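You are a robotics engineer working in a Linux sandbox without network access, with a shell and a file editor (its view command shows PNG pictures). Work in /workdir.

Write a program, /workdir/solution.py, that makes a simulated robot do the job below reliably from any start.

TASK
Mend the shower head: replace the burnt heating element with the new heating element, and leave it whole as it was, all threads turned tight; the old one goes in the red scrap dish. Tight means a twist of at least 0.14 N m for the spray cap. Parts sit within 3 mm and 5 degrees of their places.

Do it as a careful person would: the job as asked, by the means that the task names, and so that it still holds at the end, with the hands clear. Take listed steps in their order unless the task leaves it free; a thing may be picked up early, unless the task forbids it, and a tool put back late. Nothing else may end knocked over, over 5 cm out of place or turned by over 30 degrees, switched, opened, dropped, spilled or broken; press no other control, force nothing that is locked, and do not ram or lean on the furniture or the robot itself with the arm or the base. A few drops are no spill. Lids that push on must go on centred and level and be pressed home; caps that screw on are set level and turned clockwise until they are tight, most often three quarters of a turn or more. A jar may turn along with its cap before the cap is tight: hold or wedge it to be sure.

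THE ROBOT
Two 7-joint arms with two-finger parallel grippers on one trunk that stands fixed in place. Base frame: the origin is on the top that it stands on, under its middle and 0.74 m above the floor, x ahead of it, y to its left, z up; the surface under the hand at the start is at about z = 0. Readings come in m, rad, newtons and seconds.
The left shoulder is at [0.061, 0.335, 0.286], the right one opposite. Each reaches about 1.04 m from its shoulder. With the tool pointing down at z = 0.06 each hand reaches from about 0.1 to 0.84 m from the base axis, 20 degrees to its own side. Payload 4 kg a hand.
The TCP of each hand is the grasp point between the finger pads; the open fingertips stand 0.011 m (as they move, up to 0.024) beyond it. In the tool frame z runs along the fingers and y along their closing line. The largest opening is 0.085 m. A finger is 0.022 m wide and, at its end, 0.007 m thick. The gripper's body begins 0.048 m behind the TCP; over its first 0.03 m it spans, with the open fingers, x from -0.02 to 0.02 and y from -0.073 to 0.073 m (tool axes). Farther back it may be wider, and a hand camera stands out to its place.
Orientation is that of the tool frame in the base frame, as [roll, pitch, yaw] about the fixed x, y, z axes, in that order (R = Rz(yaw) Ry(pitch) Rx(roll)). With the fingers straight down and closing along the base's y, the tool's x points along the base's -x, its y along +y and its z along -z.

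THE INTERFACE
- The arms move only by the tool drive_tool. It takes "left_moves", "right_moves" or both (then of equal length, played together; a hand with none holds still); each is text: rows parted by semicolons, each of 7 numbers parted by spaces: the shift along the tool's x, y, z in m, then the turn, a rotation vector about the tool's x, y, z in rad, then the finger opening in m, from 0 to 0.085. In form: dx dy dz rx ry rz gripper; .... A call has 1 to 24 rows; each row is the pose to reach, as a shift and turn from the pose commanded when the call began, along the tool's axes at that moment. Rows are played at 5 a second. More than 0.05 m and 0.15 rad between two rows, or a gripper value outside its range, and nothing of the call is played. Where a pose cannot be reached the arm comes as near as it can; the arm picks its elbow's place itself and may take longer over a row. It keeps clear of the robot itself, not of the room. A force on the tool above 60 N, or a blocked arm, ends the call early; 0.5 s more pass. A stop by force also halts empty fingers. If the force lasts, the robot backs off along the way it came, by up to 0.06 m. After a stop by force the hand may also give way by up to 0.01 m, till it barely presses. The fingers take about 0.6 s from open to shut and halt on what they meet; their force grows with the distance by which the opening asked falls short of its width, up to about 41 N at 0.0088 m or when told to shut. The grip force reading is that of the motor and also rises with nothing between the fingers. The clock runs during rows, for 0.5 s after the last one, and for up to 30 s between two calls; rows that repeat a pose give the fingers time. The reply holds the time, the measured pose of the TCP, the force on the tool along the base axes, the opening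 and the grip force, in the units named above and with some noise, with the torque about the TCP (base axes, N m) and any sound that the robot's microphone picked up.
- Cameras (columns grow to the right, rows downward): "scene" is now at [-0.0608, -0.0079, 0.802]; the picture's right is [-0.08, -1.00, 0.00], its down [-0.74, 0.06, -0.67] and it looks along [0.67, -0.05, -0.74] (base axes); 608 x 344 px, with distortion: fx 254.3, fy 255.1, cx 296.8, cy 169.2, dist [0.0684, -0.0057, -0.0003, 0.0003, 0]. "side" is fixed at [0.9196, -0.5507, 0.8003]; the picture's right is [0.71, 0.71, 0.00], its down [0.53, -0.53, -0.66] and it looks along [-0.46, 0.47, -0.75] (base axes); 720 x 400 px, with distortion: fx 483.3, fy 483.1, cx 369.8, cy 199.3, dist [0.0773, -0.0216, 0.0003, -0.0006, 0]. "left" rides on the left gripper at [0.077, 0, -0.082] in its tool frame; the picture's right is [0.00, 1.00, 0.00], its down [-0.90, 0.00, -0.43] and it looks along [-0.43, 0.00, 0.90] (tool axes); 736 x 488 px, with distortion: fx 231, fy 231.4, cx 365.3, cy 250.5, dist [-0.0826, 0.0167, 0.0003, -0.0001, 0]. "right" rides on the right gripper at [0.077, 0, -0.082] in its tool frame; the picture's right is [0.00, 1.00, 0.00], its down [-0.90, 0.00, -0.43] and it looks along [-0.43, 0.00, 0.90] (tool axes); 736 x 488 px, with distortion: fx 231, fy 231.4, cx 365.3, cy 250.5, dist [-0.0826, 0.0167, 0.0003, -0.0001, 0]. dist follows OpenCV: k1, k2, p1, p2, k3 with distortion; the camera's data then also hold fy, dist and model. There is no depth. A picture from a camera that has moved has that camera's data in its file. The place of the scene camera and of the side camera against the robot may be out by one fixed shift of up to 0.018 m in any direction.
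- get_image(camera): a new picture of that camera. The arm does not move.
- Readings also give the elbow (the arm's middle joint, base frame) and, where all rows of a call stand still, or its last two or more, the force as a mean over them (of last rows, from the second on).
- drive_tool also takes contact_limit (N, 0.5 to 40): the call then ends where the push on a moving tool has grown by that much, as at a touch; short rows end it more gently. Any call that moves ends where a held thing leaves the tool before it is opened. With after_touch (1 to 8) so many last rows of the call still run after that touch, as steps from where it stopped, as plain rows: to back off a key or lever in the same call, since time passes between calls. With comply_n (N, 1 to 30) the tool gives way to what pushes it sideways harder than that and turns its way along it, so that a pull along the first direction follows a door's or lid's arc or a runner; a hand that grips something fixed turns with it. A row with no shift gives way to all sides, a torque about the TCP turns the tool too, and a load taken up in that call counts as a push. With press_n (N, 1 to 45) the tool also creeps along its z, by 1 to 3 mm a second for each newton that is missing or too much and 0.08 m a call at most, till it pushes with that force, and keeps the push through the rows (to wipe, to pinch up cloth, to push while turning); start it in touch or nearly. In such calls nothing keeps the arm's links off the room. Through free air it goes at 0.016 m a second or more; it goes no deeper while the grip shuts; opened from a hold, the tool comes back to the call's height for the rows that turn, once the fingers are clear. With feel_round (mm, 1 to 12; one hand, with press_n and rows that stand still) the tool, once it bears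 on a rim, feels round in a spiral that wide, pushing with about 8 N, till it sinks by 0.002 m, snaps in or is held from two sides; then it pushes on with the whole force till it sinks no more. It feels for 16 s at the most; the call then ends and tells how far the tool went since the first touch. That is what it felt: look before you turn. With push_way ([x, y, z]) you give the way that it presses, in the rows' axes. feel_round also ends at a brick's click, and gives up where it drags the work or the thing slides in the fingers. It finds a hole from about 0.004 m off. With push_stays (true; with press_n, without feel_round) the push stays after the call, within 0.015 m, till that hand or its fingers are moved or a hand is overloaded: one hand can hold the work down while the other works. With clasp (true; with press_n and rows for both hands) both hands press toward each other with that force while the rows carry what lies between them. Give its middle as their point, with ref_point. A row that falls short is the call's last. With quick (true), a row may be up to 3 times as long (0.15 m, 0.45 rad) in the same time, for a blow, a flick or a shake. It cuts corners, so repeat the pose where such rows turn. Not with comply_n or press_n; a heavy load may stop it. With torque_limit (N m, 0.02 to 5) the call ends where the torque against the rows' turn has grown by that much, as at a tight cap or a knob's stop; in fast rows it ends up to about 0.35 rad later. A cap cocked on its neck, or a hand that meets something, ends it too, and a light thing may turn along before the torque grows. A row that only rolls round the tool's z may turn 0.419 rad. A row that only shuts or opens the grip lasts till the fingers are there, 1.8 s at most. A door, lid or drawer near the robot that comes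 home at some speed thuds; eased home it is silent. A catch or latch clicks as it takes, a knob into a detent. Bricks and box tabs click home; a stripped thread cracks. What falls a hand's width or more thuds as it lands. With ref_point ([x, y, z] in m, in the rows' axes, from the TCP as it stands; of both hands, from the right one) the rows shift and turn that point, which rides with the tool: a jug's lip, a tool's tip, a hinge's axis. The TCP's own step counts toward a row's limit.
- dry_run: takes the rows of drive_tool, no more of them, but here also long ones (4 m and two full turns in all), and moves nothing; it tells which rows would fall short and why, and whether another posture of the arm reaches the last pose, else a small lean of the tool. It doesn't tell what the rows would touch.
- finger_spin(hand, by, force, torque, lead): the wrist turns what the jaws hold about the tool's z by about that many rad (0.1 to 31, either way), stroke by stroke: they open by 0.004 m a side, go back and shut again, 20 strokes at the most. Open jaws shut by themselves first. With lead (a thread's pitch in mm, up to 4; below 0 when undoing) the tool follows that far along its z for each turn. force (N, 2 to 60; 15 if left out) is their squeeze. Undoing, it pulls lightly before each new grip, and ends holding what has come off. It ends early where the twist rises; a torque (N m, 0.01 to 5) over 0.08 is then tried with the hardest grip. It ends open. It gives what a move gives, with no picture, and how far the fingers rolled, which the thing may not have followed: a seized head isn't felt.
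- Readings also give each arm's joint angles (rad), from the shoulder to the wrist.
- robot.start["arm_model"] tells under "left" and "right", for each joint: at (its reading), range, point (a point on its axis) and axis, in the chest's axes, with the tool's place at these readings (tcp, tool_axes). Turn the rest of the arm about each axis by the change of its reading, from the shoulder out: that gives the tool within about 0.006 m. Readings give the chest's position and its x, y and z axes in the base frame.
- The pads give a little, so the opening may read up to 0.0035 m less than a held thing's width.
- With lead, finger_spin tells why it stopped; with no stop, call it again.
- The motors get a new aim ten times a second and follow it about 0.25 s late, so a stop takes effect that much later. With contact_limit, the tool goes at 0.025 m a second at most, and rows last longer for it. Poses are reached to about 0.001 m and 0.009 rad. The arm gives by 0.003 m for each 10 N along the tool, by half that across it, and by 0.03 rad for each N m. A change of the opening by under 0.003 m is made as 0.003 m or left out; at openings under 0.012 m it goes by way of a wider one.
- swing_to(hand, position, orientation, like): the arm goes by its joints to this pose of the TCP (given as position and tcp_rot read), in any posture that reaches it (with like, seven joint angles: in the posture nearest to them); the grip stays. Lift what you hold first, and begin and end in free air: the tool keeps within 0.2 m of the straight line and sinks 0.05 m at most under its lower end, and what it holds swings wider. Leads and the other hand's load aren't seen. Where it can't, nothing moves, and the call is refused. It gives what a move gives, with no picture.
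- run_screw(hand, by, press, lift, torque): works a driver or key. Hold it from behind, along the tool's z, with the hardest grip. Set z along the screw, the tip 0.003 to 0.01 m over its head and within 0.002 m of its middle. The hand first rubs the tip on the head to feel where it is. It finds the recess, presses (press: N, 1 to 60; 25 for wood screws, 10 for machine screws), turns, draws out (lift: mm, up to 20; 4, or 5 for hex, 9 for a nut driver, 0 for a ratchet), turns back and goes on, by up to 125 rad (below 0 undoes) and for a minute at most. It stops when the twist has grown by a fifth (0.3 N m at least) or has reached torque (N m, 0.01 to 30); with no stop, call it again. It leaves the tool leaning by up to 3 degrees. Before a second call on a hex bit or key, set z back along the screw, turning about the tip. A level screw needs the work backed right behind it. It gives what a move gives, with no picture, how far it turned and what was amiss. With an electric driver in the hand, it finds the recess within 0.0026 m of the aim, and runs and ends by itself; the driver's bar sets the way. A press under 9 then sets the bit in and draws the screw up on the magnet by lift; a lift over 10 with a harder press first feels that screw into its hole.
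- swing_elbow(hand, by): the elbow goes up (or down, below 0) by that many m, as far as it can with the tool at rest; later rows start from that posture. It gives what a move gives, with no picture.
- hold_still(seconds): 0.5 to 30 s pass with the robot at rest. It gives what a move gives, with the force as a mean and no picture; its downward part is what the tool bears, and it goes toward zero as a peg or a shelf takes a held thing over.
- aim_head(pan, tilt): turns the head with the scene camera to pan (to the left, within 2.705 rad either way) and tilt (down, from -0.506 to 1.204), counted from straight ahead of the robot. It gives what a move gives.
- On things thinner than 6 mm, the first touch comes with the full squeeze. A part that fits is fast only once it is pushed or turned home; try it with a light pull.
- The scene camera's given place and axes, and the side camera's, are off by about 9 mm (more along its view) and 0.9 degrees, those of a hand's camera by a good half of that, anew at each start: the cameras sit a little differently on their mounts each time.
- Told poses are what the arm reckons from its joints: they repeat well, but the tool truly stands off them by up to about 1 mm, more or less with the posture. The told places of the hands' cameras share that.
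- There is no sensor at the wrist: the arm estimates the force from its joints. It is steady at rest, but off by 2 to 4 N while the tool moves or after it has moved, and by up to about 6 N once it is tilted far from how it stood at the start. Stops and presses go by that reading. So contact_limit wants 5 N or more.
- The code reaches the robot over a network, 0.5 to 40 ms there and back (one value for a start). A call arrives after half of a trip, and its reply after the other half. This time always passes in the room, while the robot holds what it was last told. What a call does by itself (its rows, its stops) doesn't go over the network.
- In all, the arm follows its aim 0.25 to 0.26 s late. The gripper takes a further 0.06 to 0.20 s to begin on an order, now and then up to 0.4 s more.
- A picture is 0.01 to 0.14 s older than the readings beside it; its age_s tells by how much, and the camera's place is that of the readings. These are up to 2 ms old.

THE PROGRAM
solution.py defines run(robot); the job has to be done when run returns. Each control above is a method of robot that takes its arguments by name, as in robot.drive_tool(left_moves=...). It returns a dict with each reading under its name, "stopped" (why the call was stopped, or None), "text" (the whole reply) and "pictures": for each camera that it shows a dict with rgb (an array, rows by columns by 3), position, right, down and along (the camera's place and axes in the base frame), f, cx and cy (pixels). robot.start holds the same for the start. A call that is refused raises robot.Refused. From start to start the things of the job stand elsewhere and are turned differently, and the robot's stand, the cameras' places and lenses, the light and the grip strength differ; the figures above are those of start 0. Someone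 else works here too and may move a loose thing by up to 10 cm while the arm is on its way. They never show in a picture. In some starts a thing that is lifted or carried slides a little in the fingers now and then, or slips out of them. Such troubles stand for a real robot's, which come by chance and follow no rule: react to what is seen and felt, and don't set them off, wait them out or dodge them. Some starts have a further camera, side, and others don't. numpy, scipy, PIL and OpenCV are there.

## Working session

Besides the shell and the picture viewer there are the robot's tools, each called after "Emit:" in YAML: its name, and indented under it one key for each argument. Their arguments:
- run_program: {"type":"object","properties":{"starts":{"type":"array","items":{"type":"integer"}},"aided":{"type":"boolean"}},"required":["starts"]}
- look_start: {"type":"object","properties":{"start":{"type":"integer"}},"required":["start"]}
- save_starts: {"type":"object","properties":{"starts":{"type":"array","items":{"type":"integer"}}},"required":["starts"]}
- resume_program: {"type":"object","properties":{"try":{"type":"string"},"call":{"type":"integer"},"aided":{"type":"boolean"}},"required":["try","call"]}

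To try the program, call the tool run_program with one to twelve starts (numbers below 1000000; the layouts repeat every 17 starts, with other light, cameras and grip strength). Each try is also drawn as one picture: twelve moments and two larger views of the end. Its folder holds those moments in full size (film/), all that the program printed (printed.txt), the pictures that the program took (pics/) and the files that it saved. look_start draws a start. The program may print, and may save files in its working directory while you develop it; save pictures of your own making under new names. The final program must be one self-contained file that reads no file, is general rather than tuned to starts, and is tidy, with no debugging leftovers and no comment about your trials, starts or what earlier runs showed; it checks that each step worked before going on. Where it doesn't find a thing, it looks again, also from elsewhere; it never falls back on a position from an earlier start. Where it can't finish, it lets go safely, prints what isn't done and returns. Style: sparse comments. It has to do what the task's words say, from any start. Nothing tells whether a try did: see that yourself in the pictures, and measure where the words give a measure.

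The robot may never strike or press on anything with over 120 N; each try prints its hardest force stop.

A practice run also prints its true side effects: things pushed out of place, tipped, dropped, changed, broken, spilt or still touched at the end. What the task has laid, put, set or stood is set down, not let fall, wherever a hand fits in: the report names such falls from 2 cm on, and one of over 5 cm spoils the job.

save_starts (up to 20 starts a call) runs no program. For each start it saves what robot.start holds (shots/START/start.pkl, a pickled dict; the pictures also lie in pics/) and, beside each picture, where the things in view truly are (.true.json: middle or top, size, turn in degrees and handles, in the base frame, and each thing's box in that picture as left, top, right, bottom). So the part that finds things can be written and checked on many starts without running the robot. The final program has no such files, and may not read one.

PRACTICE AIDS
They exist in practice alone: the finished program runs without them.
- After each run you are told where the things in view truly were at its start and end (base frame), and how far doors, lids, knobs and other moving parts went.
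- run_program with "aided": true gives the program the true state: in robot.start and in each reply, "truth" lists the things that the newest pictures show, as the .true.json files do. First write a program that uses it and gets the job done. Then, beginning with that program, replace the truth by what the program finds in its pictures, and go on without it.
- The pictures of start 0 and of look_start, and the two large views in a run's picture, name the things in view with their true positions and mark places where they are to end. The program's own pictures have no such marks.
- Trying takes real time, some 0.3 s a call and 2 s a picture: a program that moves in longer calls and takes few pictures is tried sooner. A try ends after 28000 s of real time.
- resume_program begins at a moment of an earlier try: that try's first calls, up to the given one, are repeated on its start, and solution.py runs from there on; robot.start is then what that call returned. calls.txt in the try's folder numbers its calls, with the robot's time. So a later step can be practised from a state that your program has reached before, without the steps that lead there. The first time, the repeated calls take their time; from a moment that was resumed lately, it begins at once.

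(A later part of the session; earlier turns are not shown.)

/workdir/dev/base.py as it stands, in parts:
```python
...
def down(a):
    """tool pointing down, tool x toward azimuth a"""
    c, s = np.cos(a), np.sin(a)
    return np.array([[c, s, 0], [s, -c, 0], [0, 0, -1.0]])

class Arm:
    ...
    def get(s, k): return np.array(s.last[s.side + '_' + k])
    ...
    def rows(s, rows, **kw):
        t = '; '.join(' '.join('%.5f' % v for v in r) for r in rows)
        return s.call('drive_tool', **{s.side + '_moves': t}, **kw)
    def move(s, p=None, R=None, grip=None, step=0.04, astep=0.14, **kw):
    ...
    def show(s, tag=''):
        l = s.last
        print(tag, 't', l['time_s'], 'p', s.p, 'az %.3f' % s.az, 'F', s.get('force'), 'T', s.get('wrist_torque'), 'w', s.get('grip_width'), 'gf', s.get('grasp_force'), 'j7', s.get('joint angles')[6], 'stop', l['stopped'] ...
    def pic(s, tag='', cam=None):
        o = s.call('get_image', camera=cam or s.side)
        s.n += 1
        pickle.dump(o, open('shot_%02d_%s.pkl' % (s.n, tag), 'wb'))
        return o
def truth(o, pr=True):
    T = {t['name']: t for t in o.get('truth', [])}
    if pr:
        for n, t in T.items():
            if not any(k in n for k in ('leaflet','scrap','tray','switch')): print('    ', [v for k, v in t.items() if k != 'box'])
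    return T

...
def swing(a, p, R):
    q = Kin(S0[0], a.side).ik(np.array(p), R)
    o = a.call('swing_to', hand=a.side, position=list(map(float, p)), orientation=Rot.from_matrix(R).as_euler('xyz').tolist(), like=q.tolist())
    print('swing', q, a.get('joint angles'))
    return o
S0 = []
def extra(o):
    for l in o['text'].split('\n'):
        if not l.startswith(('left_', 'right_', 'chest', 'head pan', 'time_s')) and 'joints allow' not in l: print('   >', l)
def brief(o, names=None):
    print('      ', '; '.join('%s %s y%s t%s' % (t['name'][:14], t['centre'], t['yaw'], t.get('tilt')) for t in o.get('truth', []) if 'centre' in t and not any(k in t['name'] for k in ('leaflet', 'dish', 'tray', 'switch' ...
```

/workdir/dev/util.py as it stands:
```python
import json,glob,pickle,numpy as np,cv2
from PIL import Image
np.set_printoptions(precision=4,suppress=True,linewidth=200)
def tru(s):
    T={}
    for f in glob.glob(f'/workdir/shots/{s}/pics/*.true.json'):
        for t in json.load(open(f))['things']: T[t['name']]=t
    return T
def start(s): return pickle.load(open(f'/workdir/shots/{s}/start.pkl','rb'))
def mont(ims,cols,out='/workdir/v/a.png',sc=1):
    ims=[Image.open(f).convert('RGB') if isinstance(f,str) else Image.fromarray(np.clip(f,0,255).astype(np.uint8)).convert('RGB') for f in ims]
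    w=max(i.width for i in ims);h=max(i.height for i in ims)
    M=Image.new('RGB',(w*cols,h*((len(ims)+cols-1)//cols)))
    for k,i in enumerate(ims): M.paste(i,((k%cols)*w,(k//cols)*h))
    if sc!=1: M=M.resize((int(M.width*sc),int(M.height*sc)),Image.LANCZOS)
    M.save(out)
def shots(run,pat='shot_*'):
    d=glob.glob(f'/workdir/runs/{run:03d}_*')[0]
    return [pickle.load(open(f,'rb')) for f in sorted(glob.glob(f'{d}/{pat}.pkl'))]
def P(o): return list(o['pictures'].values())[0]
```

View /workdir/v/a.png

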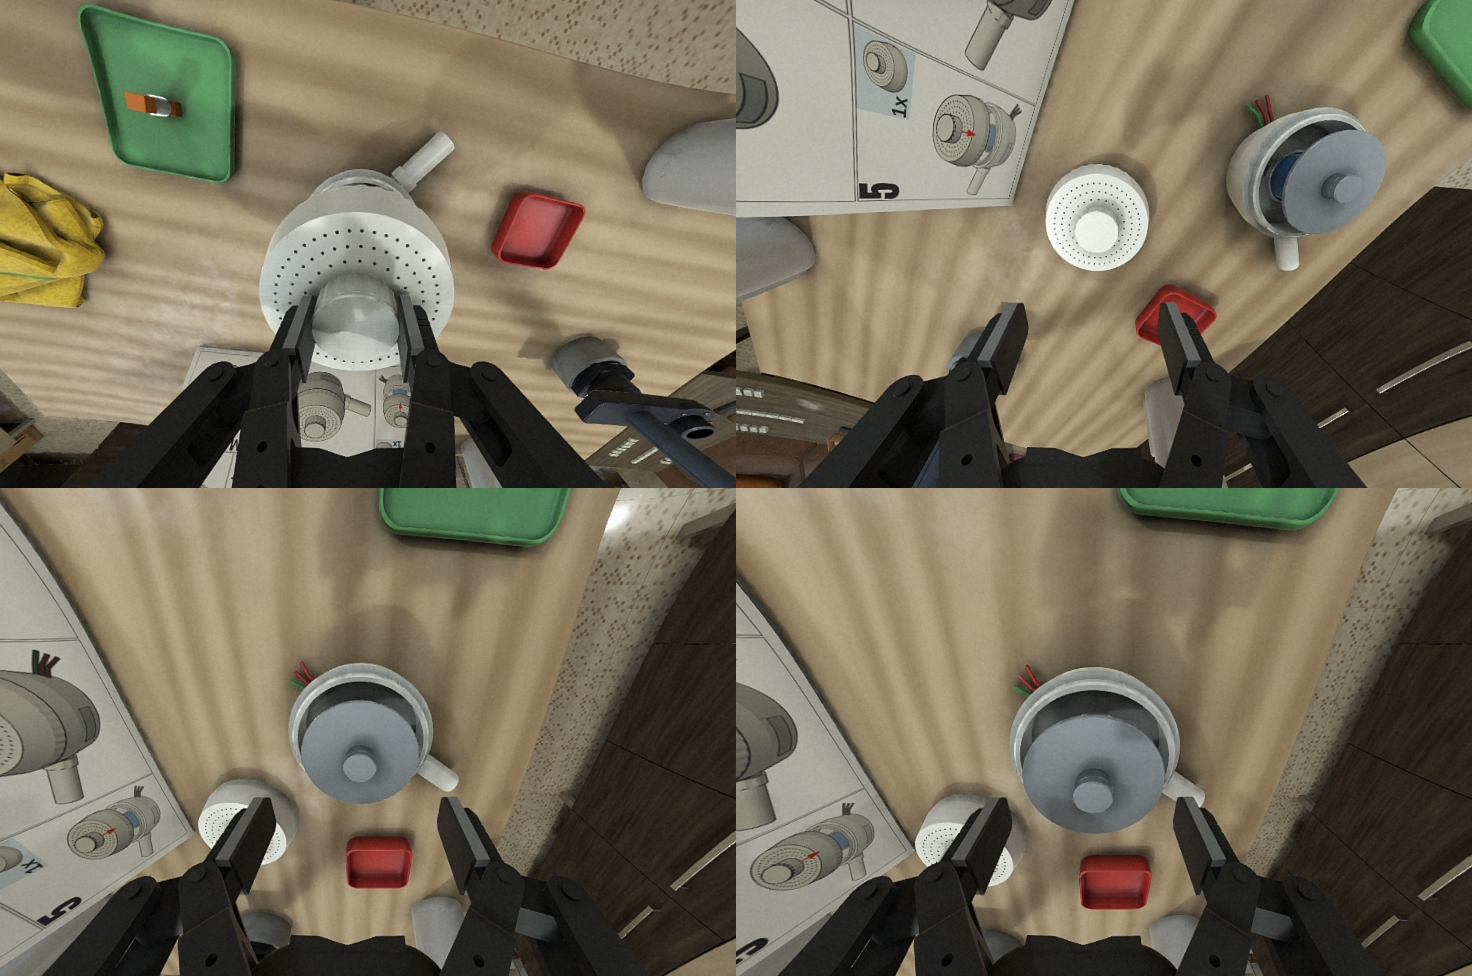

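```bash
cd /workdir/dev && cat > e3.py <<'EOF'
def run(robot):
    a = Arm(robot, 'right')
    c = np.array([0.441, -0.197])
    a.move([*c, 0.114], down(0), grip=0.04); a.move([*c, 0.114], down(0)); a.move(grip=0); a.show(); a.pic('g')
    for k in range(3):
        a.rows([[0,0,-0.003,0,0,0,0]]*3); a.show(); brief(a.last, ['body', 'disc', 'cham'])
    a.move([*c, 0.14]); a.move([0.43, -0.06, 0.14]); truth(a.pic('held'))
    a.move([0.43, -0.06, 0.05]); a.move([0.43, -0.06, 0.02], contact_limit=6); a.show(); brief(a.last, ['disc'])
    a.move(grip=0.04); a.move([0.43, -0.06, 0.13]); a.pic('p')
    a.move([*c, 0.13], down(0), grip=0.085);truth(a.pic('in'))
    a.move([*c, 0.09], down(0));a.pic('in')
    a.move(grip=0); a.show()
    for k in range(5):
        a.rows([[0,0,-0.003,0,0,0,0]]*3); a.show(); brief(a.last, ['body', 'burnt', 'cham'])
    a.pic('l')
EOF
cat base.py e3.py > ../solution.py
```

```text
(no output)
```

Emit:
resume_program:
  try: "009_start16"
  call: 87
  aided: true

```text
start 16: the program ran to its end; ended at 161 s after 26 calls; force stops 0; side effects: shower cup is still touched; picture: runs/010_start16/film.png
truly, at the start (base frame, m): shower body middle [0.426, -0.212, 0.033], turned 49.0 degrees; new heating element middle [0.662, -0.285, 0.026], turned -3.0 degrees; spray cap middle [0.441, -0.195, 0.084], turned 49.0 degrees; shower scrap top [0.22, -0.218, 0.004], turned -1.0 degrees; shower leaflet middle [0.468, 0.157, 0.133], turned 4.0 degrees; small green tray middle [0.662, -0.285, 0.006], turned -3.0 degrees; red scrap dish middle [0.22, -0.218, 0.013], turned -1.0 degrees
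truly, at the end (base frame, m): shower body middle [0.428, -0.215, 0.047], turned 54.0 degrees; baffle disc middle [0.43, -0.061, 0.008], turned 53.0 degrees; new heating element middle [0.662, -0.285, 0.026], turned -3.0 degrees; heating chamber middle [0.441, -0.197, 0.079], turned 54.0 degrees; spray cap middle [0.3, -0.051, 0.028], turned -6.0 degrees; shower scrap top [0.22, -0.218, 0.004], turned -1.0 degrees; red scrap dish middle [0.22, -0.218, 0.013], turned -1.0 degrees; small green tray middle [0.662, -0.285, 0.006], turned -3.0 degrees; kitchen light switch middle [0.519, 0.5, 0.16], slid to -0.0 (shut 0.0, open 0.004); shower leaflet middle [0.468, 0.157, 0.133], turned 4.0 degrees
truly, parts that move: kitchen light switch slides from 0 (shut) to 4 (open) mm: -0 at the start, -0 to -0 on the way, -0 at the end
53.0 t0
     ['shower body', [0.427, -0.216, 0.033], [0.205, 0.12, 0.065], 53.0, 0, [0.0, 0.065]]
     ['baffle disc', [0.429, -0.06, 0.119], [0.084, 0.084, 0.016], 53.0, 0, [0.111, 0.127]]
     ['new heating element', [0.662, -0.285, 0.026], [0.024, 0.016, 0.043], -3.0, 0, [0.004, 0.047]]
     ['heating chamber', [0.441, -0.197, 0.065], [0.044, 0.044, 0.057], 53.0, 0, [0.036, 0.093]]
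     ['spray cap', [0.3, -0.051, 0.028], [0.12, 0.12, 0.056], -6.0, 0, [0.0, 0.056]]
 t 149.4 p [ 0.4305 -0.0606  0.0289] az -0.002 F [0.3 1.4 1.7] T [-0.15  0.06  0.04] w 0.0216 gf 47.7 j7 -0.592 stop stopped in row 1 (right hand): the force on the tool changed by as much as was asked; the commanded pose now lies on the row's line, as far along as the tool got
       baffle disc [0.43, -0.061, 0.008] y53.0 t0
     ['shower body', [0.427, -0.216, 0.033], [0.205, 0.12, 0.065], 53.0, 0, [0.0, 0.065]]
     ['baffle disc', [0.43, -0.061, 0.008], [0.084, 0.084, 0.016], 53.0, 0, [0.0, 0.016]]
     ['new heating element', [0.662, -0.285, 0.026], [0.024, 0.016, 0.043], -3.0, 0, [0.004, 0.047]]
     ['heating chamber', [0.441, -0.197, 0.065], [0.044, 0.044, 0.057], 53.0, 0, [0.036, 0.093]]
     ['spray cap', [0.3, -0.051, 0.028], [0.12, 0.12, 0.056], -6.0, 0, [0.0, 0.056]]
 t 155.8 p [ 0.4407 -0.1965  0.0897] az 0.007 F [0.2 1.3 0.7] T [-0.15  0.06 -0.1 ] w 0.0435 gf 47.6 j7 -0.304 stop None
 t 156.9 p [ 0.4407 -0.1957  0.0913] az 0.007 F [ 0.4  0.8 -2.8] T [-0.07  0.06 -0.13] w 0.0435 gf 47.3 j7 -0.305 stop None
       shower body [0.427, -0.215, 0.034] y53.0 t0; heating chambe [0.441, -0.196, 0.067] y53.0 t0
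 t 158.0 p [ 0.4413 -0.196   0.0955] az 0.007 F [-0.5  1.3 -2.6] T [-0.07 -0.02 -0.22] w 0.0435 gf 47.4 j7 -0.304 stop None
       shower body [0.428, -0.215, 0.038] y53.0 t0; heating chambe [0.441, -0.197, 0.07] y53.0 t0
 t 159.1 p [ 0.4409 -0.1961  0.0982] az 0.007 F [-0.7  1.3 -2.8] T [-0.14 -0.08 -0.24] w 0.0435 gf 47.4 j7 -0.304 stop None
       shower body [0.428, -0.215, 0.041] y53.0 t0; heating chambe [0.441, -0.197, 0.073] y53.0 t0
 t 160.2 p [ 0.441  -0.1961  0.101 ] az 0.007 F [-0.2  1.1 -1.9] T [-0.13 -0.05 -0.17] w 0.0435 gf 47.1 j7 -0.305 stop None
       shower body [0.428, -0.215, 0.044] y54.0 t0; heating chambe [0.441, -0.197, 0.076] y54.0 t0
 t 161.3 p [ 0.4411 -0.1961  0.1041] az 0.007 F [ 0.   1.2 -2. ] T [ 0.   -0.02 -0.19] w 0.0435 gf 47.2 j7 -0.305 stop None
       shower body [0.428, -0.215, 0.047] y54.0 t0; heating chambe [0.441, -0.197, 0.079] y54.0 t0
```

```bash
cd /workdir/dev; head -7 ../runs/010_start16/printed.txt | cut -c1-160; tail -27 ../runs/010_start16/calls.txt | tr '\n' ';';  python3 -c "
from util import *
S=shots(10)
mont([P(S[i])['rgb'][130:390,210:510] for i in range(6)],3,sc=1.6)
"
```

```text
 t 141.2 p [ 0.4416 -0.1975  0.1133] az -0.003 F [ 0.2 -0.2  1. ] T [0.02 0.06 0.08] w 0.0216 gf 47.8 j7 -0.295 stop None
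 t 142.4 p [ 0.4417 -0.1974  0.1165] az -0.003 F [0.  0.  0.5] T [0.09 0.05 0.04] w 0.0216 gf 47.9 j7 -0.295 stop None
       shower body [0.427, -0.216, 0.033] y53.0 t0; baffle disc [0.441, -0.198, 0.096] y53.0 t0
 t 143.5 p [ 0.4415 -0.1972  0.1192] az -0.003 F [0.1 0.5 0.1] T [-0.02  0.03 -0.15] w 0.0216 gf 47.8 j7 -0.297 stop None
       shower body [0.427, -0.216, 0.033] y53.0 t0; baffle disc [0.441, -0.198, 0.098] y53.0 t0
 t 144.6 p [ 0.4417 -0.1973  0.1221] az -0.003 F [-1.   0.3  0. ] T [-0.1  -0.28 -0.17] w 0.0216 gf 47.8 j7 -0.297 stop None
       shower body [0.427, -0.216, 0.033] y53.0 t0; baffle disc [0.441, -0.198, 0.101] y53.0 t0
87 138.2 s drive_tool;88 139.4 s drive_tool;89 140.1 s drive_tool;90 141.2 s drive_tool;91 141.2 s get_image;92 142.4 s drive_tool;93 143.5 s drive_tool;94 144.6 s drive_tool;95 145.3 s drive_tool;96 146.6 s drive_tool;97 146.6 s get_image;98 147.7 s drive_tool;99 149.4 s drive_tool;100 150.5 s drive_tool;101 151.8 s drive_tool;102 151.8 s get_image;103 153.1 s drive_tool;104 153.1 s get_image;105 154.2 s drive_tool;106 154.2 s get_image;107 155.8 s drive_tool;108 156.9 s drive_tool;109 158.0 s drive_tool;110 159.1 s drive_tool;111 160.2 s drive_tool;112 161.3 s drive_tool;113 161.3 s get_image;
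```

View /workdir/v/a.png

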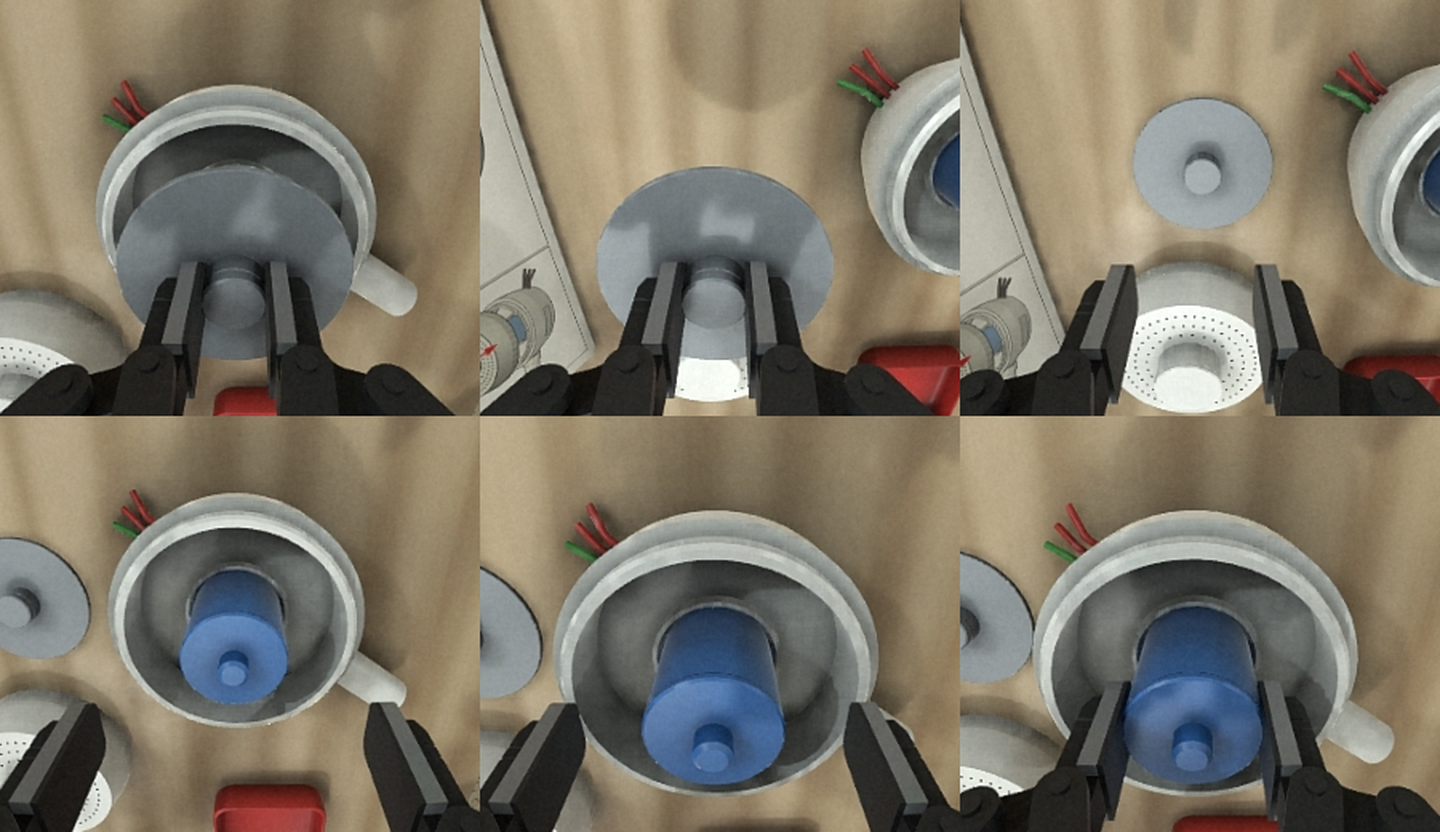

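```bash
cd /workdir/dev && cat >> base.py <<'EOF'
def lean(toward, tilt, az):
    """tool with wrist leaning toward azimuth"""
    return Rot.from_rotvec(tilt * np.array([-np.sin(toward), np.cos(toward), 0])).as_matrix() @ down(az)
EOF
cat > e4.py <<'EOF'
def run(robot):
    S0.append(pickle.loads(MODEL))
    a = Arm(robot, 'right'); a.grip = 0; b = Arm(robot, 'left')
    c = np.array([0.441, -0.197])
    N = ['body', 'burnt', 'cham']
    for sg in (-1, 1):
        a.rows([[0]*7]*4+[[0,0,0,0,0,sg*0.05*j,0] for j in range(1,8)], press_n=20); a.show(); brief(a.last, N); extra(a.last)
    a.rows([[0,0,-0.005,0,0,0,0]]); a.show()
    th = np.pi/2; u = np.array([np.cos(th), np.sin(th), 0])
    R = lean(th, 0.9, th - np.pi/2)
    tip = np.r_[c, 0.065] + 0.051 * u
    b.last = a.last
    b.move(grip=0)
    swing(b, tip - 0.024 * R[:, 2] + 0.05 * u + [0, 0, 0.08], R); b.show('L'); extra(b.last)
    b.move(tip - 0.02 * R[:, 2] + [0, 0, 0.02], R); b.show('L'); extra(b.last)
    b.move(tip - 0.02 * R[:, 2] + [0, 0, -0.01], R, contact_limit=6); b.show('L'); extra(b.last); brief(b.last, N)
    a.pic('h'); a.pic('s', 'side')
    for k in range(10):
        a.rows([[0,0,-0.002,0,0,0,0]]*3); a.show(); b.last = a.last; print('      L', b.get('force')); brief(a.last, N); extra(a.last)
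    a.pic('l'); a.pic('s', 'side')
EOF
python3 -c "
import pickle
d=pickle.load(open('../shots/16/start.pkl','rb'))
print('MODEL=',pickle.dumps({k:d[k] for k in ('arm_model','chest axes','chest position')}))" > model.py
cat base.py model.py e4.py > ../solution.py
```

```text
(no output)
```

Emit:
resume_program:
  try: "010_start16"
  call: 107
  aided: true

```text
start 16: the program ran to its end; ended at 181 s after 21 calls; force stops 2, the hardest at 70 N; side effects: shower cup is still touched; picture: runs/011_start16/film.png
truly, at the start (base frame, m): shower body middle [0.426, -0.212, 0.033], turned 49.0 degrees; new heating element middle [0.662, -0.285, 0.026], turned -3.0 degrees; spray cap middle [0.441, -0.195, 0.084], turned 49.0 degrees; shower scrap top [0.22, -0.218, 0.004], turned -1.0 degrees; shower leaflet middle [0.468, 0.157, 0.133], turned 4.0 degrees; small green tray middle [0.662, -0.285, 0.006], turned -3.0 degrees; red scrap dish middle [0.22, -0.218, 0.013], turned -1.0 degrees
truly, at the end (base frame, m): shower body middle [0.431, -0.215, 0.052], turned 56.0 degrees; baffle disc middle [0.43, -0.061, 0.008], turned 53.0 degrees; new heating element middle [0.662, -0.285, 0.026], turned -3.0 degrees; heating chamber middle [0.443, -0.196, 0.084], turned 56.0 degrees; spray cap middle [0.3, -0.051, 0.028], turned -6.0 degrees; shower scrap top [0.22, -0.218, 0.004], turned -1.0 degrees; kitchen light switch middle [0.519, 0.5, 0.16], slid to -0.0 (shut 0.0, open 0.004); red scrap dish middle [0.22, -0.218, 0.013], turned -1.0 degrees; small green tray middle [0.662, -0.285, 0.006], turned -3.0 degrees; shower leaflet middle [0.468, 0.157, 0.133], turned 4.0 degrees
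truly, parts that move: kitchen light switch slides from 0 (shut) to 4 (open) mm: -0 at the start, -0 to -0 on the way, -0 at the end
 j7 -0.298 stop None
      L [-1.2  1.3  2.8]
       shower body [0.431, -0.215, 0.037] y56.0 t0; heating chambe [0.444, -0.196, 0.069] y56.0 t0
   > stops so far: 2, the hardest at 70 N
 t 172.2 p [ 0.4439 -0.1953  0.0946] az 0.009 F [ 1.3  2.4 -2.6] T [-0.35  0.29 -0.2 ] w 0.0432 gf 46.9 j7 -0.298 stop None
      L [-1.2  1.2  2.8]
       shower body [0.431, -0.215, 0.039] y56.0 t0; heating chambe [0.444, -0.196, 0.071] y56.0 t0
   > stops so far: 2, the hardest at 70 N
 t 173.3 p [ 0.4437 -0.1953  0.0964] az 0.009 F [ 1.6  2.4 -2.6] T [-0.33  0.36 -0.26] w 0.0432 gf 46.9 j7 -0.298 stop None
      L [-1.5  1.2  2.9]
       shower body [0.431, -0.215, 0.041] y56.0 t0; heating chambe [0.444, -0.196, 0.073] y56.0 t0
   > stops so far: 2, the hardest at 70 N
 t 175.1 p [ 0.4435 -0.1954  0.0984] az 0.009 F [ 1.5  2.4 -3.3] T [-0.3   0.13 -0.14] w 0.0432 gf 47.5 j7 -0.298 stop None
      L [-1.1  1.3  2.8]
       shower body [0.431, -0.215, 0.043] y56.0 t0; heating chambe [0.444, -0.196, 0.075] y56.0 t0
   > stops so far: 2, the hardest at 70 N
 t 176.2 p [ 0.4436 -0.1953  0.1005] az 0.009 F [ 1.1  2.4 -2.9] T [-0.25  0.19 -0.16] w 0.0432 gf 47.1 j7 -0.298 stop None
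      L [-1.6  1.1  3.1]
       shower body [0.431, -0.215, 0.045] y56.0 t0; heating chambe [0.444, -0.196, 0.077] y56.0 t0
   > stops so far: 2, the hardest at 70 N
 t 177.3 p [ 0.4432 -0.1953  0.1021] az 0.009 F [ 1.   2.3 -3.4] T [-0.28  0.21 -0.12] w 0.0432 gf 47.3 j7 -0.298 stop None
      L [-0.9  1.5  2.5]
       shower body [0.431, -0.215, 0.046] y56.0 t0; heating chambe [0.444, -0.196, 0.079] y56.0 t0
   > stops so far: 2, the hardest at 70 N
 t 178.4 p [ 0.4433 -0.1954  0.1042] az 0.009 F [ 0.6  2.1 -3.5] T [-0.34  0.22 -0.1 ] w 0.0432 gf 46.8 j7 -0.3 stop None
      L [-1.4  1.3  3. ]
       shower body [0.431, -0.215, 0.048] y56.0 t0; heating chambe [0.444, -0.196, 0.081] y56.0 t0
   > stops so far: 2, the hardest at 70 N
 t 179.6 p [ 0.4433 -0.1953  0.1062] az 0.009 F [ 0.9  1.6 -2.8] T [-0.23  0.26 -0.1 ] w 0.0432 gf 46.8 j7 -0.3 stop None
      L [-1.3  1.3  2.8]
       shower body [0.431, -0.215, 0.05] y56.0 t0; heating chambe [0.444, -0.196, 0.082] y56.0 t0
   > stops so far: 2, the hardest at 70 N
 t 180.7 p [ 0.4434 -0.1955  0.1081] az 0.009 F [ 1.1  1.7 -3. ] T [-0.28  0.29 -0.17] w 0.0432 gf 46.9 j7 -0.3 stop None
      L [-0.9  1.5  2.5]
       shower body [0.431, -0.215, 0.052] y56.0 t0; heating chambe [0.443, -0.196, 0.084] y56.0 t0
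   > stops so far: 2, the hardest at 70 N
```

```bash
cd /workdir/dev; head -14 ../runs/011_start16/printed.txt | cut -c1-260;  python3 -c "
from util import *
S=shots(11)
mont([P(S[i])['rgb'] for i in range(2)],2)
"
```

```text
 t 158.5 p [ 0.4445 -0.1951  0.0892] az 0.342 F [-1.9  2.4 20.1] T [-0.31 -0.31 -0.44] w 0.0435 gf 47.8 j7 -0.044 stop None
       shower body [0.438, -0.217, 0.033] y73.0 t0; heating chambe [0.445, -0.195, 0.065] y73.0 t0
 t 161.2 p [ 0.4443 -0.1947  0.0884] az 0.019 F [ 0.   1.8 20.1] T [-0.1  -0.02  0.29] w 0.0432 gf 46.9 j7 -0.293 stop None
       shower body [0.432, -0.214, 0.033] y56.0 t0; heating chambe [0.445, -0.195, 0.065] y56.0 t0
 t 161.9 p [ 0.4442 -0.1948  0.0884] az 0.014 F [2.5 2.6 9.2] T [-0.07 -0.12  0.11] w 0.0432 gf 47.0 j7 -0.297 stop None
swing [ 0.4058  0.6455  0.      1.9566 -1.496   0.8061  0.8579] [-0.579  0.197  0.072  1.693 -0.3    1.309  0.363]
L t 165.6 p [0.4082 0.4808 0.3027] az 0.379 F [0.6 1.6 0.9] T [-0.06  0.17 -0.26] w 0.0 gf 0.1 j7 0.363 stop stopped (left hand): the force on the tool passed its limit at 63 N (the readings are from after the stop); the commanded pose is now the measured one
   > stops so far: 1, the hardest at 63 N
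   > stopped (left hand): the force on the tool passed its limit at 63 N (the readings are from after the stop); the commanded pose is now the measured one
L t 167.1 p [0.4149 0.3854 0.2797] az 0.370 F [-2.4  1.6  0.6] T [-0.05  0.13 -0.35] w 0.0 gf 0.0 j7 0.349 stop stopped in row 5 (left hand): the force on the tool passed its limit at 70 N (the readings are from after the stop); the commanded pose is now the m
   > stops so far: 2, the hardest at 70 N
   > stopped in row 5 (left hand): the force on the tool passed its limit at 70 N (the readings are from after the stop); the commanded pose is now the measured one
L t 168.1 p [0.4146 0.3836 0.2798] az 0.363 F [-0.6  2.2  2.1] T [-0.14 -0.03 -0.22] w 0.0 gf 0.1 j7 0.347 stop stopped in row 1 (left hand): the force on the tool changed by as much as was asked; the commanded pose now lies on the row's line, as far along as 
   > stops so far: 2, the hardest at 70 N
```

View /workdir/v/a.png

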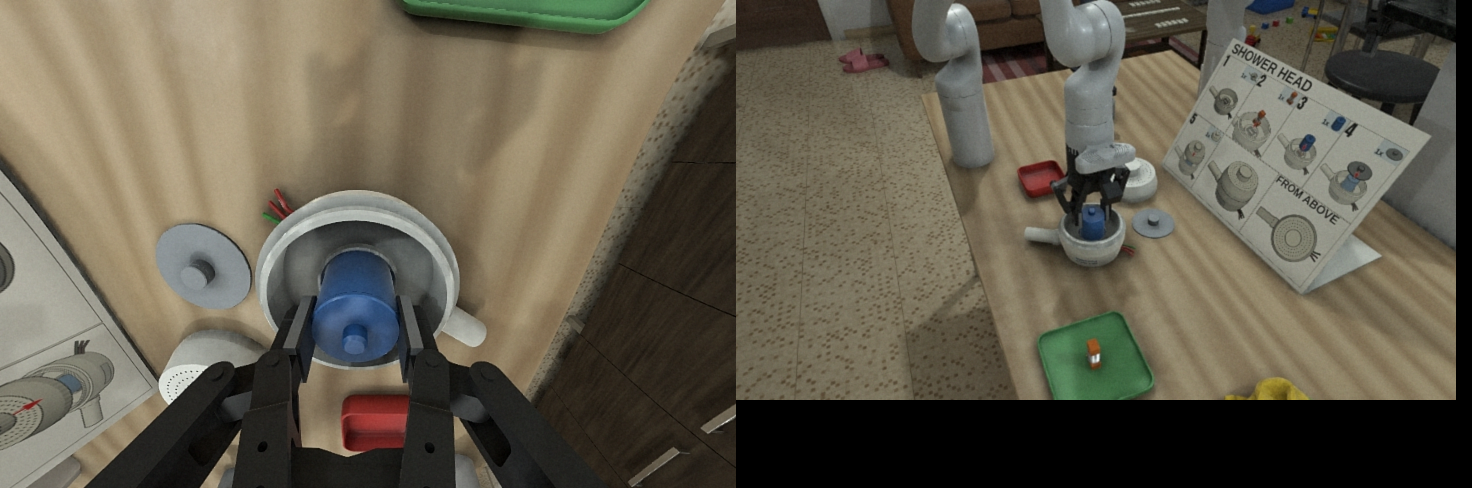

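```bash
cd /workdir/dev; python3 -c "
from util import *
import glob
f=sorted(glob.glob('../runs/011_start16/film/*'));print(f)
mont([f[-1],'../shots/6/pics/000_scene.png','../shots/11/pics/000_scene.png','../shots/2/pics/000_side.png'],2)
"
```

```text
['../runs/011_start16/film/00_138s.png', '../runs/011_start16/film/01_145s.png', '../runs/011_start16/film/02_145s.png', '../runs/011_start16/film/03_153s.png', '../runs/011_start16/film/04_153s.png', '../runs/011_start16/film/05_161s.png', '../runs/011_start16/film/06_161s.png', '../runs/011_start16/film/07_170s.png', '../runs/011_start16/film/08_170s.png', '../runs/011_start16/film/09_180s.png', '../runs/011_start16/film/10_180s.png', '../runs/011_start16/film/11_181s.png']
```

View /workdir/v/a.png

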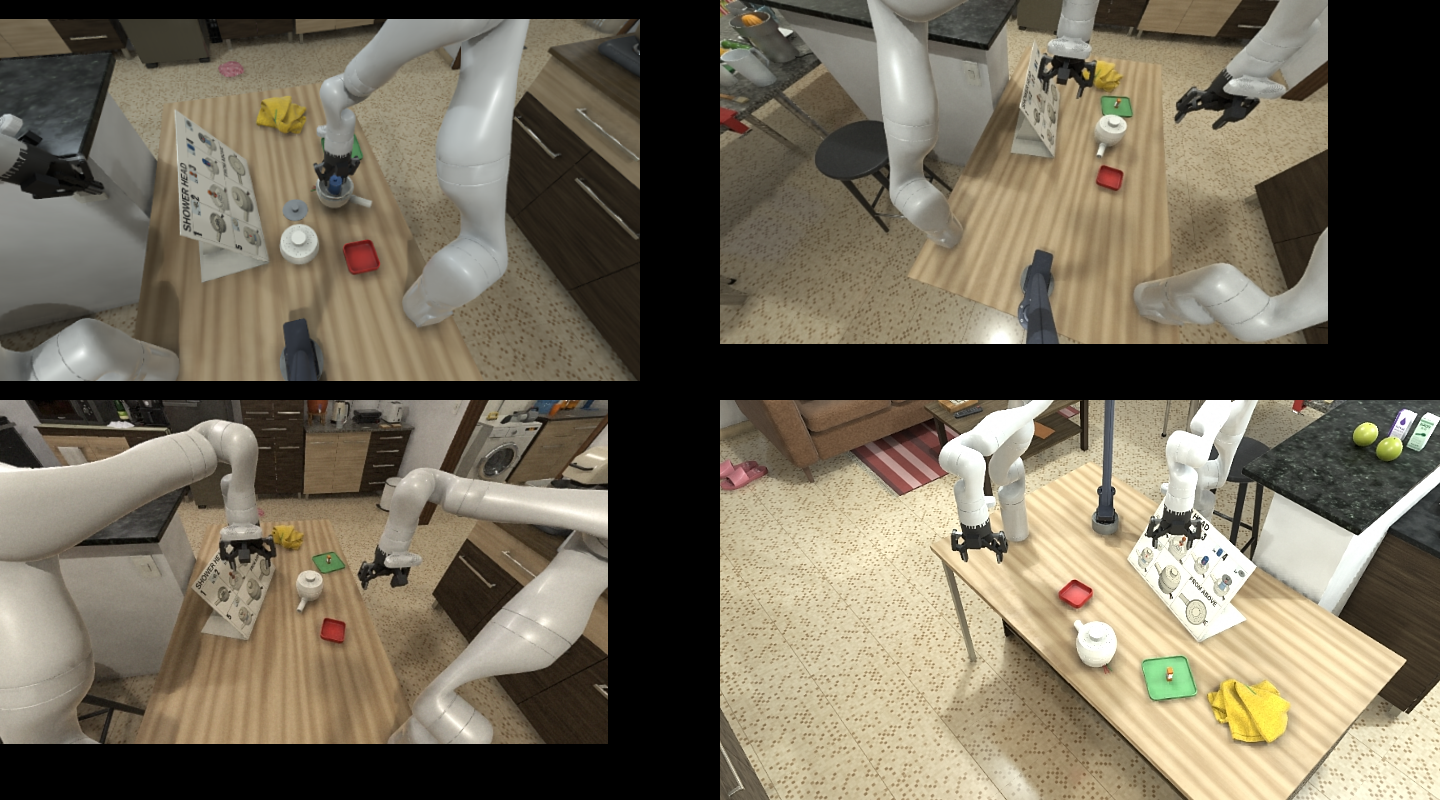

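```bash
cd /workdir/dev && cat > e4.py <<'EOF'
def run(robot):
    S0.append(pickle.loads(MODEL))
    a = Arm(robot, 'right'); a.grip = 0; b = Arm(robot, 'left')
    c = np.array([0.441, -0.197])
    N = ['body', 'burnt', 'cham']
    th = np.pi/2; u = np.array([np.cos(th), np.sin(th), 0])
    R = lean(th, 0.9, th - np.pi/2)
    tip = np.r_[c, 0.065] + 0.051 * u
    b.move([0.28, 0.55, 0.48], grip=0)
    swing(b, [0.36, 0.15, 0.45], down(-0.5))
    swing(b, [0.4, 0.05, 0.36], R)
    b.move(tip - 0.024 * R[:, 2] + 0.08 * u + [0, 0, 0.05], R); b.show('L'); extra(b.last)
    b.move(tip - 0.02 * R[:, 2] + [0, 0, 0.015], R); b.show('L'); extra(b.last)
    b.move(tip - 0.02 * R[:, 2] + [0, 0, -0.01], R, contact_limit=6); b.show('L'); extra(b.last); brief(b.last, N)
    a.pic('h'); a.pic('s', 'side')
    for k in range(8):
        a.rows([[0,0,-0.002,0,0,0,0]]*3); b.last = a.last; print(a.p, a.get('force'), 'L', b.get('force')); brief(a.last, N); extra(a.last)
    a.pic('l'); a.pic('s', 'side')
EOF
cat base.py model.py e4.py > ../solution.py
```

```text
(no output)
```

Emit:
resume_program:
  try: "010_start16"
  call: 107
  aided: true

```text
start 16: the program ran to its end; ended at 178 s after 18 calls; force stops 0; side effects: shower body is still touched; shower cup is still touched; picture: runs/012_start16/film.png
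truly, at the start (base frame, m): shower body middle [0.426, -0.212, 0.033], turned 49.0 degrees; new heating element middle [0.662, -0.285, 0.026], turned -3.0 degrees; spray cap middle [0.441, -0.195, 0.084], turned 49.0 degrees; shower scrap top [0.22, -0.218, 0.004], turned -1.0 degrees; shower leaflet middle [0.468, 0.157, 0.133], turned 4.0 degrees; small green tray middle [0.662, -0.285, 0.006], turned -3.0 degrees; red scrap dish middle [0.22, -0.218, 0.013], turned -1.0 degrees
truly, at the end (base frame, m): shower body middle [0.428, -0.219, 0.043], turned 54.0 degrees; baffle disc middle [0.43, -0.061, 0.008], turned 53.0 degrees; new heating element middle [0.662, -0.285, 0.026], turned -3.0 degrees; heating chamber middle [0.441, -0.199, 0.075], turned 54.0 degrees; spray cap middle [0.3, -0.051, 0.028], turned -6.0 degrees; shower scrap top [0.22, -0.218, 0.004], turned -1.0 degrees; red scrap dish middle [0.22, -0.218, 0.013], turned -1.0 degrees; small green tray middle [0.662, -0.285, 0.006], turned -3.0 degrees; shower leaflet middle [0.468, 0.157, 0.133], turned 4.0 degrees
truly, parts that move: kitchen light switch slides from 0 (shut) to 4 (open) mm: -0 at the start, -0 to -0 on the way, -0 at the end
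swing [ 0.5368  0.0955  0.      1.3001  0.      1.7459 -0.0369] [ 0.51   0.099 -0.037  1.297  0.007  1.747 -0.045]
swing [ 0.1067  0.1554  0.      1.9107 -0.9936  1.1929  0.3445] [ 0.113  0.157  0.01   1.909 -0.997  1.196  0.344]
L t 166.8 p [ 0.4402 -0.0472  0.1298] az -0.004 F [-1.2  2.   2.2] T [ 0.19  0.03 -0.36] w 0.0 gf 33.3 j7 1.007 stop None
L t 167.9 p [ 0.4419 -0.1309  0.0931] az 0.000 F [-1.9  3.   3.3] T [ 0.03 -0.12 -0.23] w 0.0 gf 33.9 j7 1.037 stop None
L t 169.3 p [ 0.4418 -0.1296  0.0833] az -0.002 F [-1.8  2.7  2.6] T [ 0.07 -0.25 -0.19] w 0.0 gf 33.7 j7 1.089 stop stopped in row 1 (left hand): the force on the tool changed by as much as was asked; the commanded pose now lies on the row's line, as far along as the tool got
   > stopped in row 1 (left hand): the force on the tool changed by as much as was asked; the commanded pose now lies on the row's line, as far along as the tool got
       shower body [0.428, -0.216, 0.033] y54.0 t0; heating chambe [0.441, -0.198, 0.065] y54.0 t0
[ 0.4405 -0.1974  0.0902] [ 0.6  0.5 -4.1] L [-1.7  2.7  4. ]
       shower body [0.427, -0.216, 0.033] y54.0 t0; heating chambe [0.441, -0.198, 0.065] y54.0 t0
[ 0.4409 -0.197   0.0913] [ 1.1  0.1 -5.5] L [-2.4  3.7  5.6]
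       shower body [0.428, -0.216, 0.034] y54.0 t0; heating chambe [0.441, -0.198, 0.066] y54.0 t0
[ 0.4407 -0.1973  0.0928] [ 1.6  0.5 -7.7] L [-1.2  4.   6.7]
       shower body [0.428, -0.217, 0.036] y54.0 t1; heating chambe [0.441, -0.198, 0.068] y54.0 t1
[ 0.4409 -0.1972  0.0944] [  1.6  -0.8 -10. ] L [-0.9  5.1  8.6]
       shower body [0.428, -0.217, 0.038] y54.0 t1; heating chambe [0.441, -0.198, 0.069] y54.0 t1
[ 0.4409 -0.1978  0.0959] [  1.4  -0.3 -11.9] L [-0.6  5.8  8.7]
       shower body [0.428, -0.218, 0.039] y54.0 t1; heating chambe [0.441, -0.199, 0.071] y54.0 t1
[ 0.4409 -0.1979  0.0973] [  1.9   0.2 -13.4] L [-0.9  5.6 11. ]
       shower body [0.428, -0.218, 0.04] y54.0 t1; heating chambe [0.441, -0.199, 0.072] y54.0 t1
[ 0.4409 -0.1979  0.099 ] [  2.2   0.5 -14.8] L [-1.5  6.6 13. ]
       shower body [0.428, -0.219, 0.042] y54.0 t2; heating chambe [0.441, -0.199, 0.074] y54.0 t2
[ 0.4407 -0.198   0.1001] [  2.8   1.  -15.6] L [-1.8  6.7 13.4]
       shower body [0.428, -0.219, 0.043] y54.0 t2; heating chambe [0.441, -0.199, 0.075] y54.0 t2
```

```bash
cd /workdir/dev; head -9 ../runs/012_start16/printed.txt | cut -c1-260;  python3 -c "
from util import *
S=shots(12)
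mont([P(S[i])['rgb'][50:400,150:620] for i in range(4)],4,sc=1)
"
```

```text
swing [ 0.5368  0.0955  0.      1.3001  0.      1.7459 -0.0369] [ 0.51   0.099 -0.037  1.297  0.007  1.747 -0.045]
swing [ 0.1067  0.1554  0.      1.9107 -0.9936  1.1929  0.3445] [ 0.113  0.157  0.01   1.909 -0.997  1.196  0.344]
L t 166.8 p [ 0.4402 -0.0472  0.1298] az -0.004 F [-1.2  2.   2.2] T [ 0.19  0.03 -0.36] w 0.0 gf 33.3 j7 1.007 stop None
L t 167.9 p [ 0.4419 -0.1309  0.0931] az 0.000 F [-1.9  3.   3.3] T [ 0.03 -0.12 -0.23] w 0.0 gf 33.9 j7 1.037 stop None
L t 169.3 p [ 0.4418 -0.1296  0.0833] az -0.002 F [-1.8  2.7  2.6] T [ 0.07 -0.25 -0.19] w 0.0 gf 33.7 j7 1.089 stop stopped in row 1 (left hand): the force on the tool changed by as much as was asked; the commanded pose now lies on the row's line, as far alon
   > stopped in row 1 (left hand): the force on the tool changed by as much as was asked; the commanded pose now lies on the row's line, as far along as the tool got
       shower body [0.428, -0.216, 0.033] y54.0 t0; heating chambe [0.441, -0.198, 0.065] y54.0 t0
[ 0.4405 -0.1974  0.0902] [ 0.6  0.5 -4.1] L [-1.7  2.7  4. ]
       shower body [0.427, -0.216, 0.033] y54.0 t0; heating chambe [0.441, -0.198, 0.065] y54.0 t0
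```

View /workdir/v/a.png

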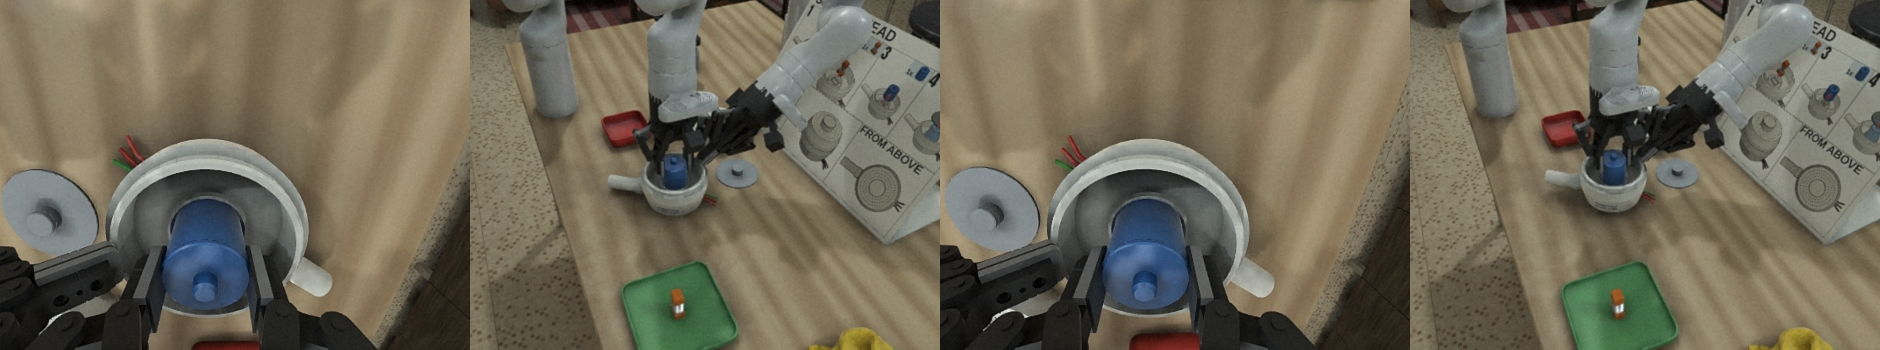

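```bash
cd /workdir/dev && tail -3 ../runs/012_start16/calls.txt; cat > e5.py <<'EOF'
def run(robot):
    a = Arm(robot, 'right'); a.grip = 0; b = Arm(robot, 'left')
    N = ['body', 'burnt', 'cham']
    for k in range(10):
        a.rows([[0,0,-0.003,0,0,0,0]]*3); b.last = a.last; print(a.p, a.get('force'), 'L', b.get('force')); brief(a.last, N); extra(a.last)
    a.pic('l'); a.pic('s', 'side'); a.pic('l', 'left')
EOF
cat base.py model.py e5.py > ../solution.py
```

```text
123 178.1 s drive_tool
124 178.1 s get_image
125 178.2 s get_image
```

Emit:
resume_program:
  try: "012_start16"
  call: 123
  aided: true

```text
start 16: the program ran to its end; ended at 189 s after 13 calls; force stops 0; side effects: shower cup is still touched; picture: runs/013_start16/film.png
truly, at the start (base frame, m): shower body middle [0.426, -0.212, 0.033], turned 49.0 degrees; new heating element middle [0.662, -0.285, 0.026], turned -3.0 degrees; spray cap middle [0.441, -0.195, 0.084], turned 49.0 degrees; shower scrap top [0.22, -0.218, 0.004], turned -1.0 degrees; shower leaflet middle [0.468, 0.157, 0.133], turned 4.0 degrees; small green tray middle [0.662, -0.285, 0.006], turned -3.0 degrees; red scrap dish middle [0.22, -0.218, 0.013], turned -1.0 degrees
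truly, at the end (base frame, m): shower body middle [0.429, -0.22, 0.033], turned 54.0 degrees; baffle disc middle [0.43, -0.061, 0.008], turned 53.0 degrees; new heating element middle [0.662, -0.285, 0.026], turned -3.0 degrees; heating chamber middle [0.441, -0.198, 0.11], turned 54.0 degrees; spray cap middle [0.3, -0.051, 0.028], turned -6.0 degrees; burnt heating element middle [0.443, -0.202, 0.058], turned 54.0 degrees; shower scrap top [0.22, -0.218, 0.004], turned -1.0 degrees; red scrap dish middle [0.22, -0.218, 0.013], turned -1.0 degrees; small green tray middle [0.662, -0.285, 0.006], turned -3.0 degrees; shower leaflet middle [0.468, 0.157, 0.133], turned 4.0 degrees
truly, parts that move: kitchen light switch slides from 0 (shut) to 4 (open) mm: -0 at the start, -0 to -0 on the way, -0 at the end
[ 0.4406 -0.1968  0.109 ] [2.  1.5 2. ] L [-1.   1.9  2.3]
       shower body [0.429, -0.22, 0.033] y54.0 t0; heating chambe [0.441, -0.198, 0.083] y54.0 t1
   > heard: pop
[ 0.4404 -0.197   0.1115] [2.5 1.3 2.1] L [-1.   2.   2.3]
       shower body [0.429, -0.22, 0.033] y54.0 t0; heating chambe [0.441, -0.198, 0.086] y54.0 t1
[ 0.4403 -0.1969  0.1145] [2.1 1.  1.3] L [-1.1  2.   2.3]
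       shower body [0.429, -0.22, 0.033] y54.0 t0; heating chambe [0.441, -0.198, 0.089] y54.0 t1
[ 0.4403 -0.197   0.1173] [1.9 0.7 0.7] L [-1.   1.9  2.3]
       shower body [0.429, -0.22, 0.033] y54.0 t0; heating chambe [0.441, -0.198, 0.092] y54.0 t1
[ 0.4405 -0.197   0.1205] [1.6 0.3 0.5] L [-1.   1.9  2.3]
       shower body [0.429, -0.22, 0.033] y54.0 t0; heating chambe [0.441, -0.198, 0.095] y54.0 t1
[ 0.4405 -0.1969  0.1236] [1.8 0.3 0.8] L [-1.   1.9  2.3]
       shower body [0.429, -0.22, 0.033] y54.0 t0; heating chambe [0.441, -0.198, 0.098] y54.0 t1
[ 0.4406 -0.1966  0.1264] [1.6 0.4 0.8] L [-1.   2.   2.3]
       shower body [0.429, -0.22, 0.033] y54.0 t0; heating chambe [0.441, -0.198, 0.101] y54.0 t1
[ 0.4402 -0.1969  0.1299] [1.  0.5 0.5] L [-1.   2.   2.3]
       shower body [0.429, -0.22, 0.033] y54.0 t0; heating chambe [0.44, -0.198, 0.104] y54.0 t1
[ 0.4399 -0.1972  0.1328] [1.2 0.1 0.8] L [-1.   2.   2.3]
       shower body [0.429, -0.22, 0.033] y54.0 t0; heating chambe [0.44, -0.198, 0.107] y54.0 t1
[ 0.4404 -0.1968  0.1352] [ 1.3 -0.2  0.8] L [-1.   1.9  2.3]
       shower body [0.429, -0.22, 0.033] y54.0 t0; heating chambe [0.441, -0.198, 0.11] y54.0 t1
```

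```bash
cd /workdir/dev && cat > e6.py <<'EOF'
def run(robot):
    a = Arm(robot, 'right'); a.grip = 0; b = Arm(robot, 'left'); b.grip = 0
    N = ['body', 'burnt', 'cham']
    c = np.array([0.443, -0.202])
    a.move([0.441, -0.197, 0.15]); a.move([0.33, -0.28, 0.15]); a.move([0.33, -0.28, 0.07]); a.move([0.33, -0.28, 0.04], contact_limit=6); a.show(); brief(a.last, N)
    a.move(grip=0.07); a.move([0.33, -0.28, 0.14]); truth(a.pic('p'))
    y = np.radians(54)
    a.move([*c, 0.14], down(y - np.pi/2)); a.move([*c, 0.1], down(y - np.pi/2)); a.pic('e')
    a.move([*c, 0.14], down(y - np.pi/2), grip=0.04); a.move([*c, 0.14], down(y)); extra(a.last); a.pic('e'); a.move([*c, 0.09], down(y), grip=0.03); a.move([*c, 0.09], down(y)); extra(a.last); a.pic('e')
    a.move(grip=0); a.show(); a.pic('e')
    for k in range(8):
        a.rows([[0,0,-0.002,0,0,0,0]]*3); b.last = a.last; print(a.p, a.get('force'), 'L', b.get('force')); brief(a.last, N[:2]); extra(a.last)
    a.pic('l')
EOF
cat base.py model.py e6.py > ../solution.py
```

```text
(no output)
```

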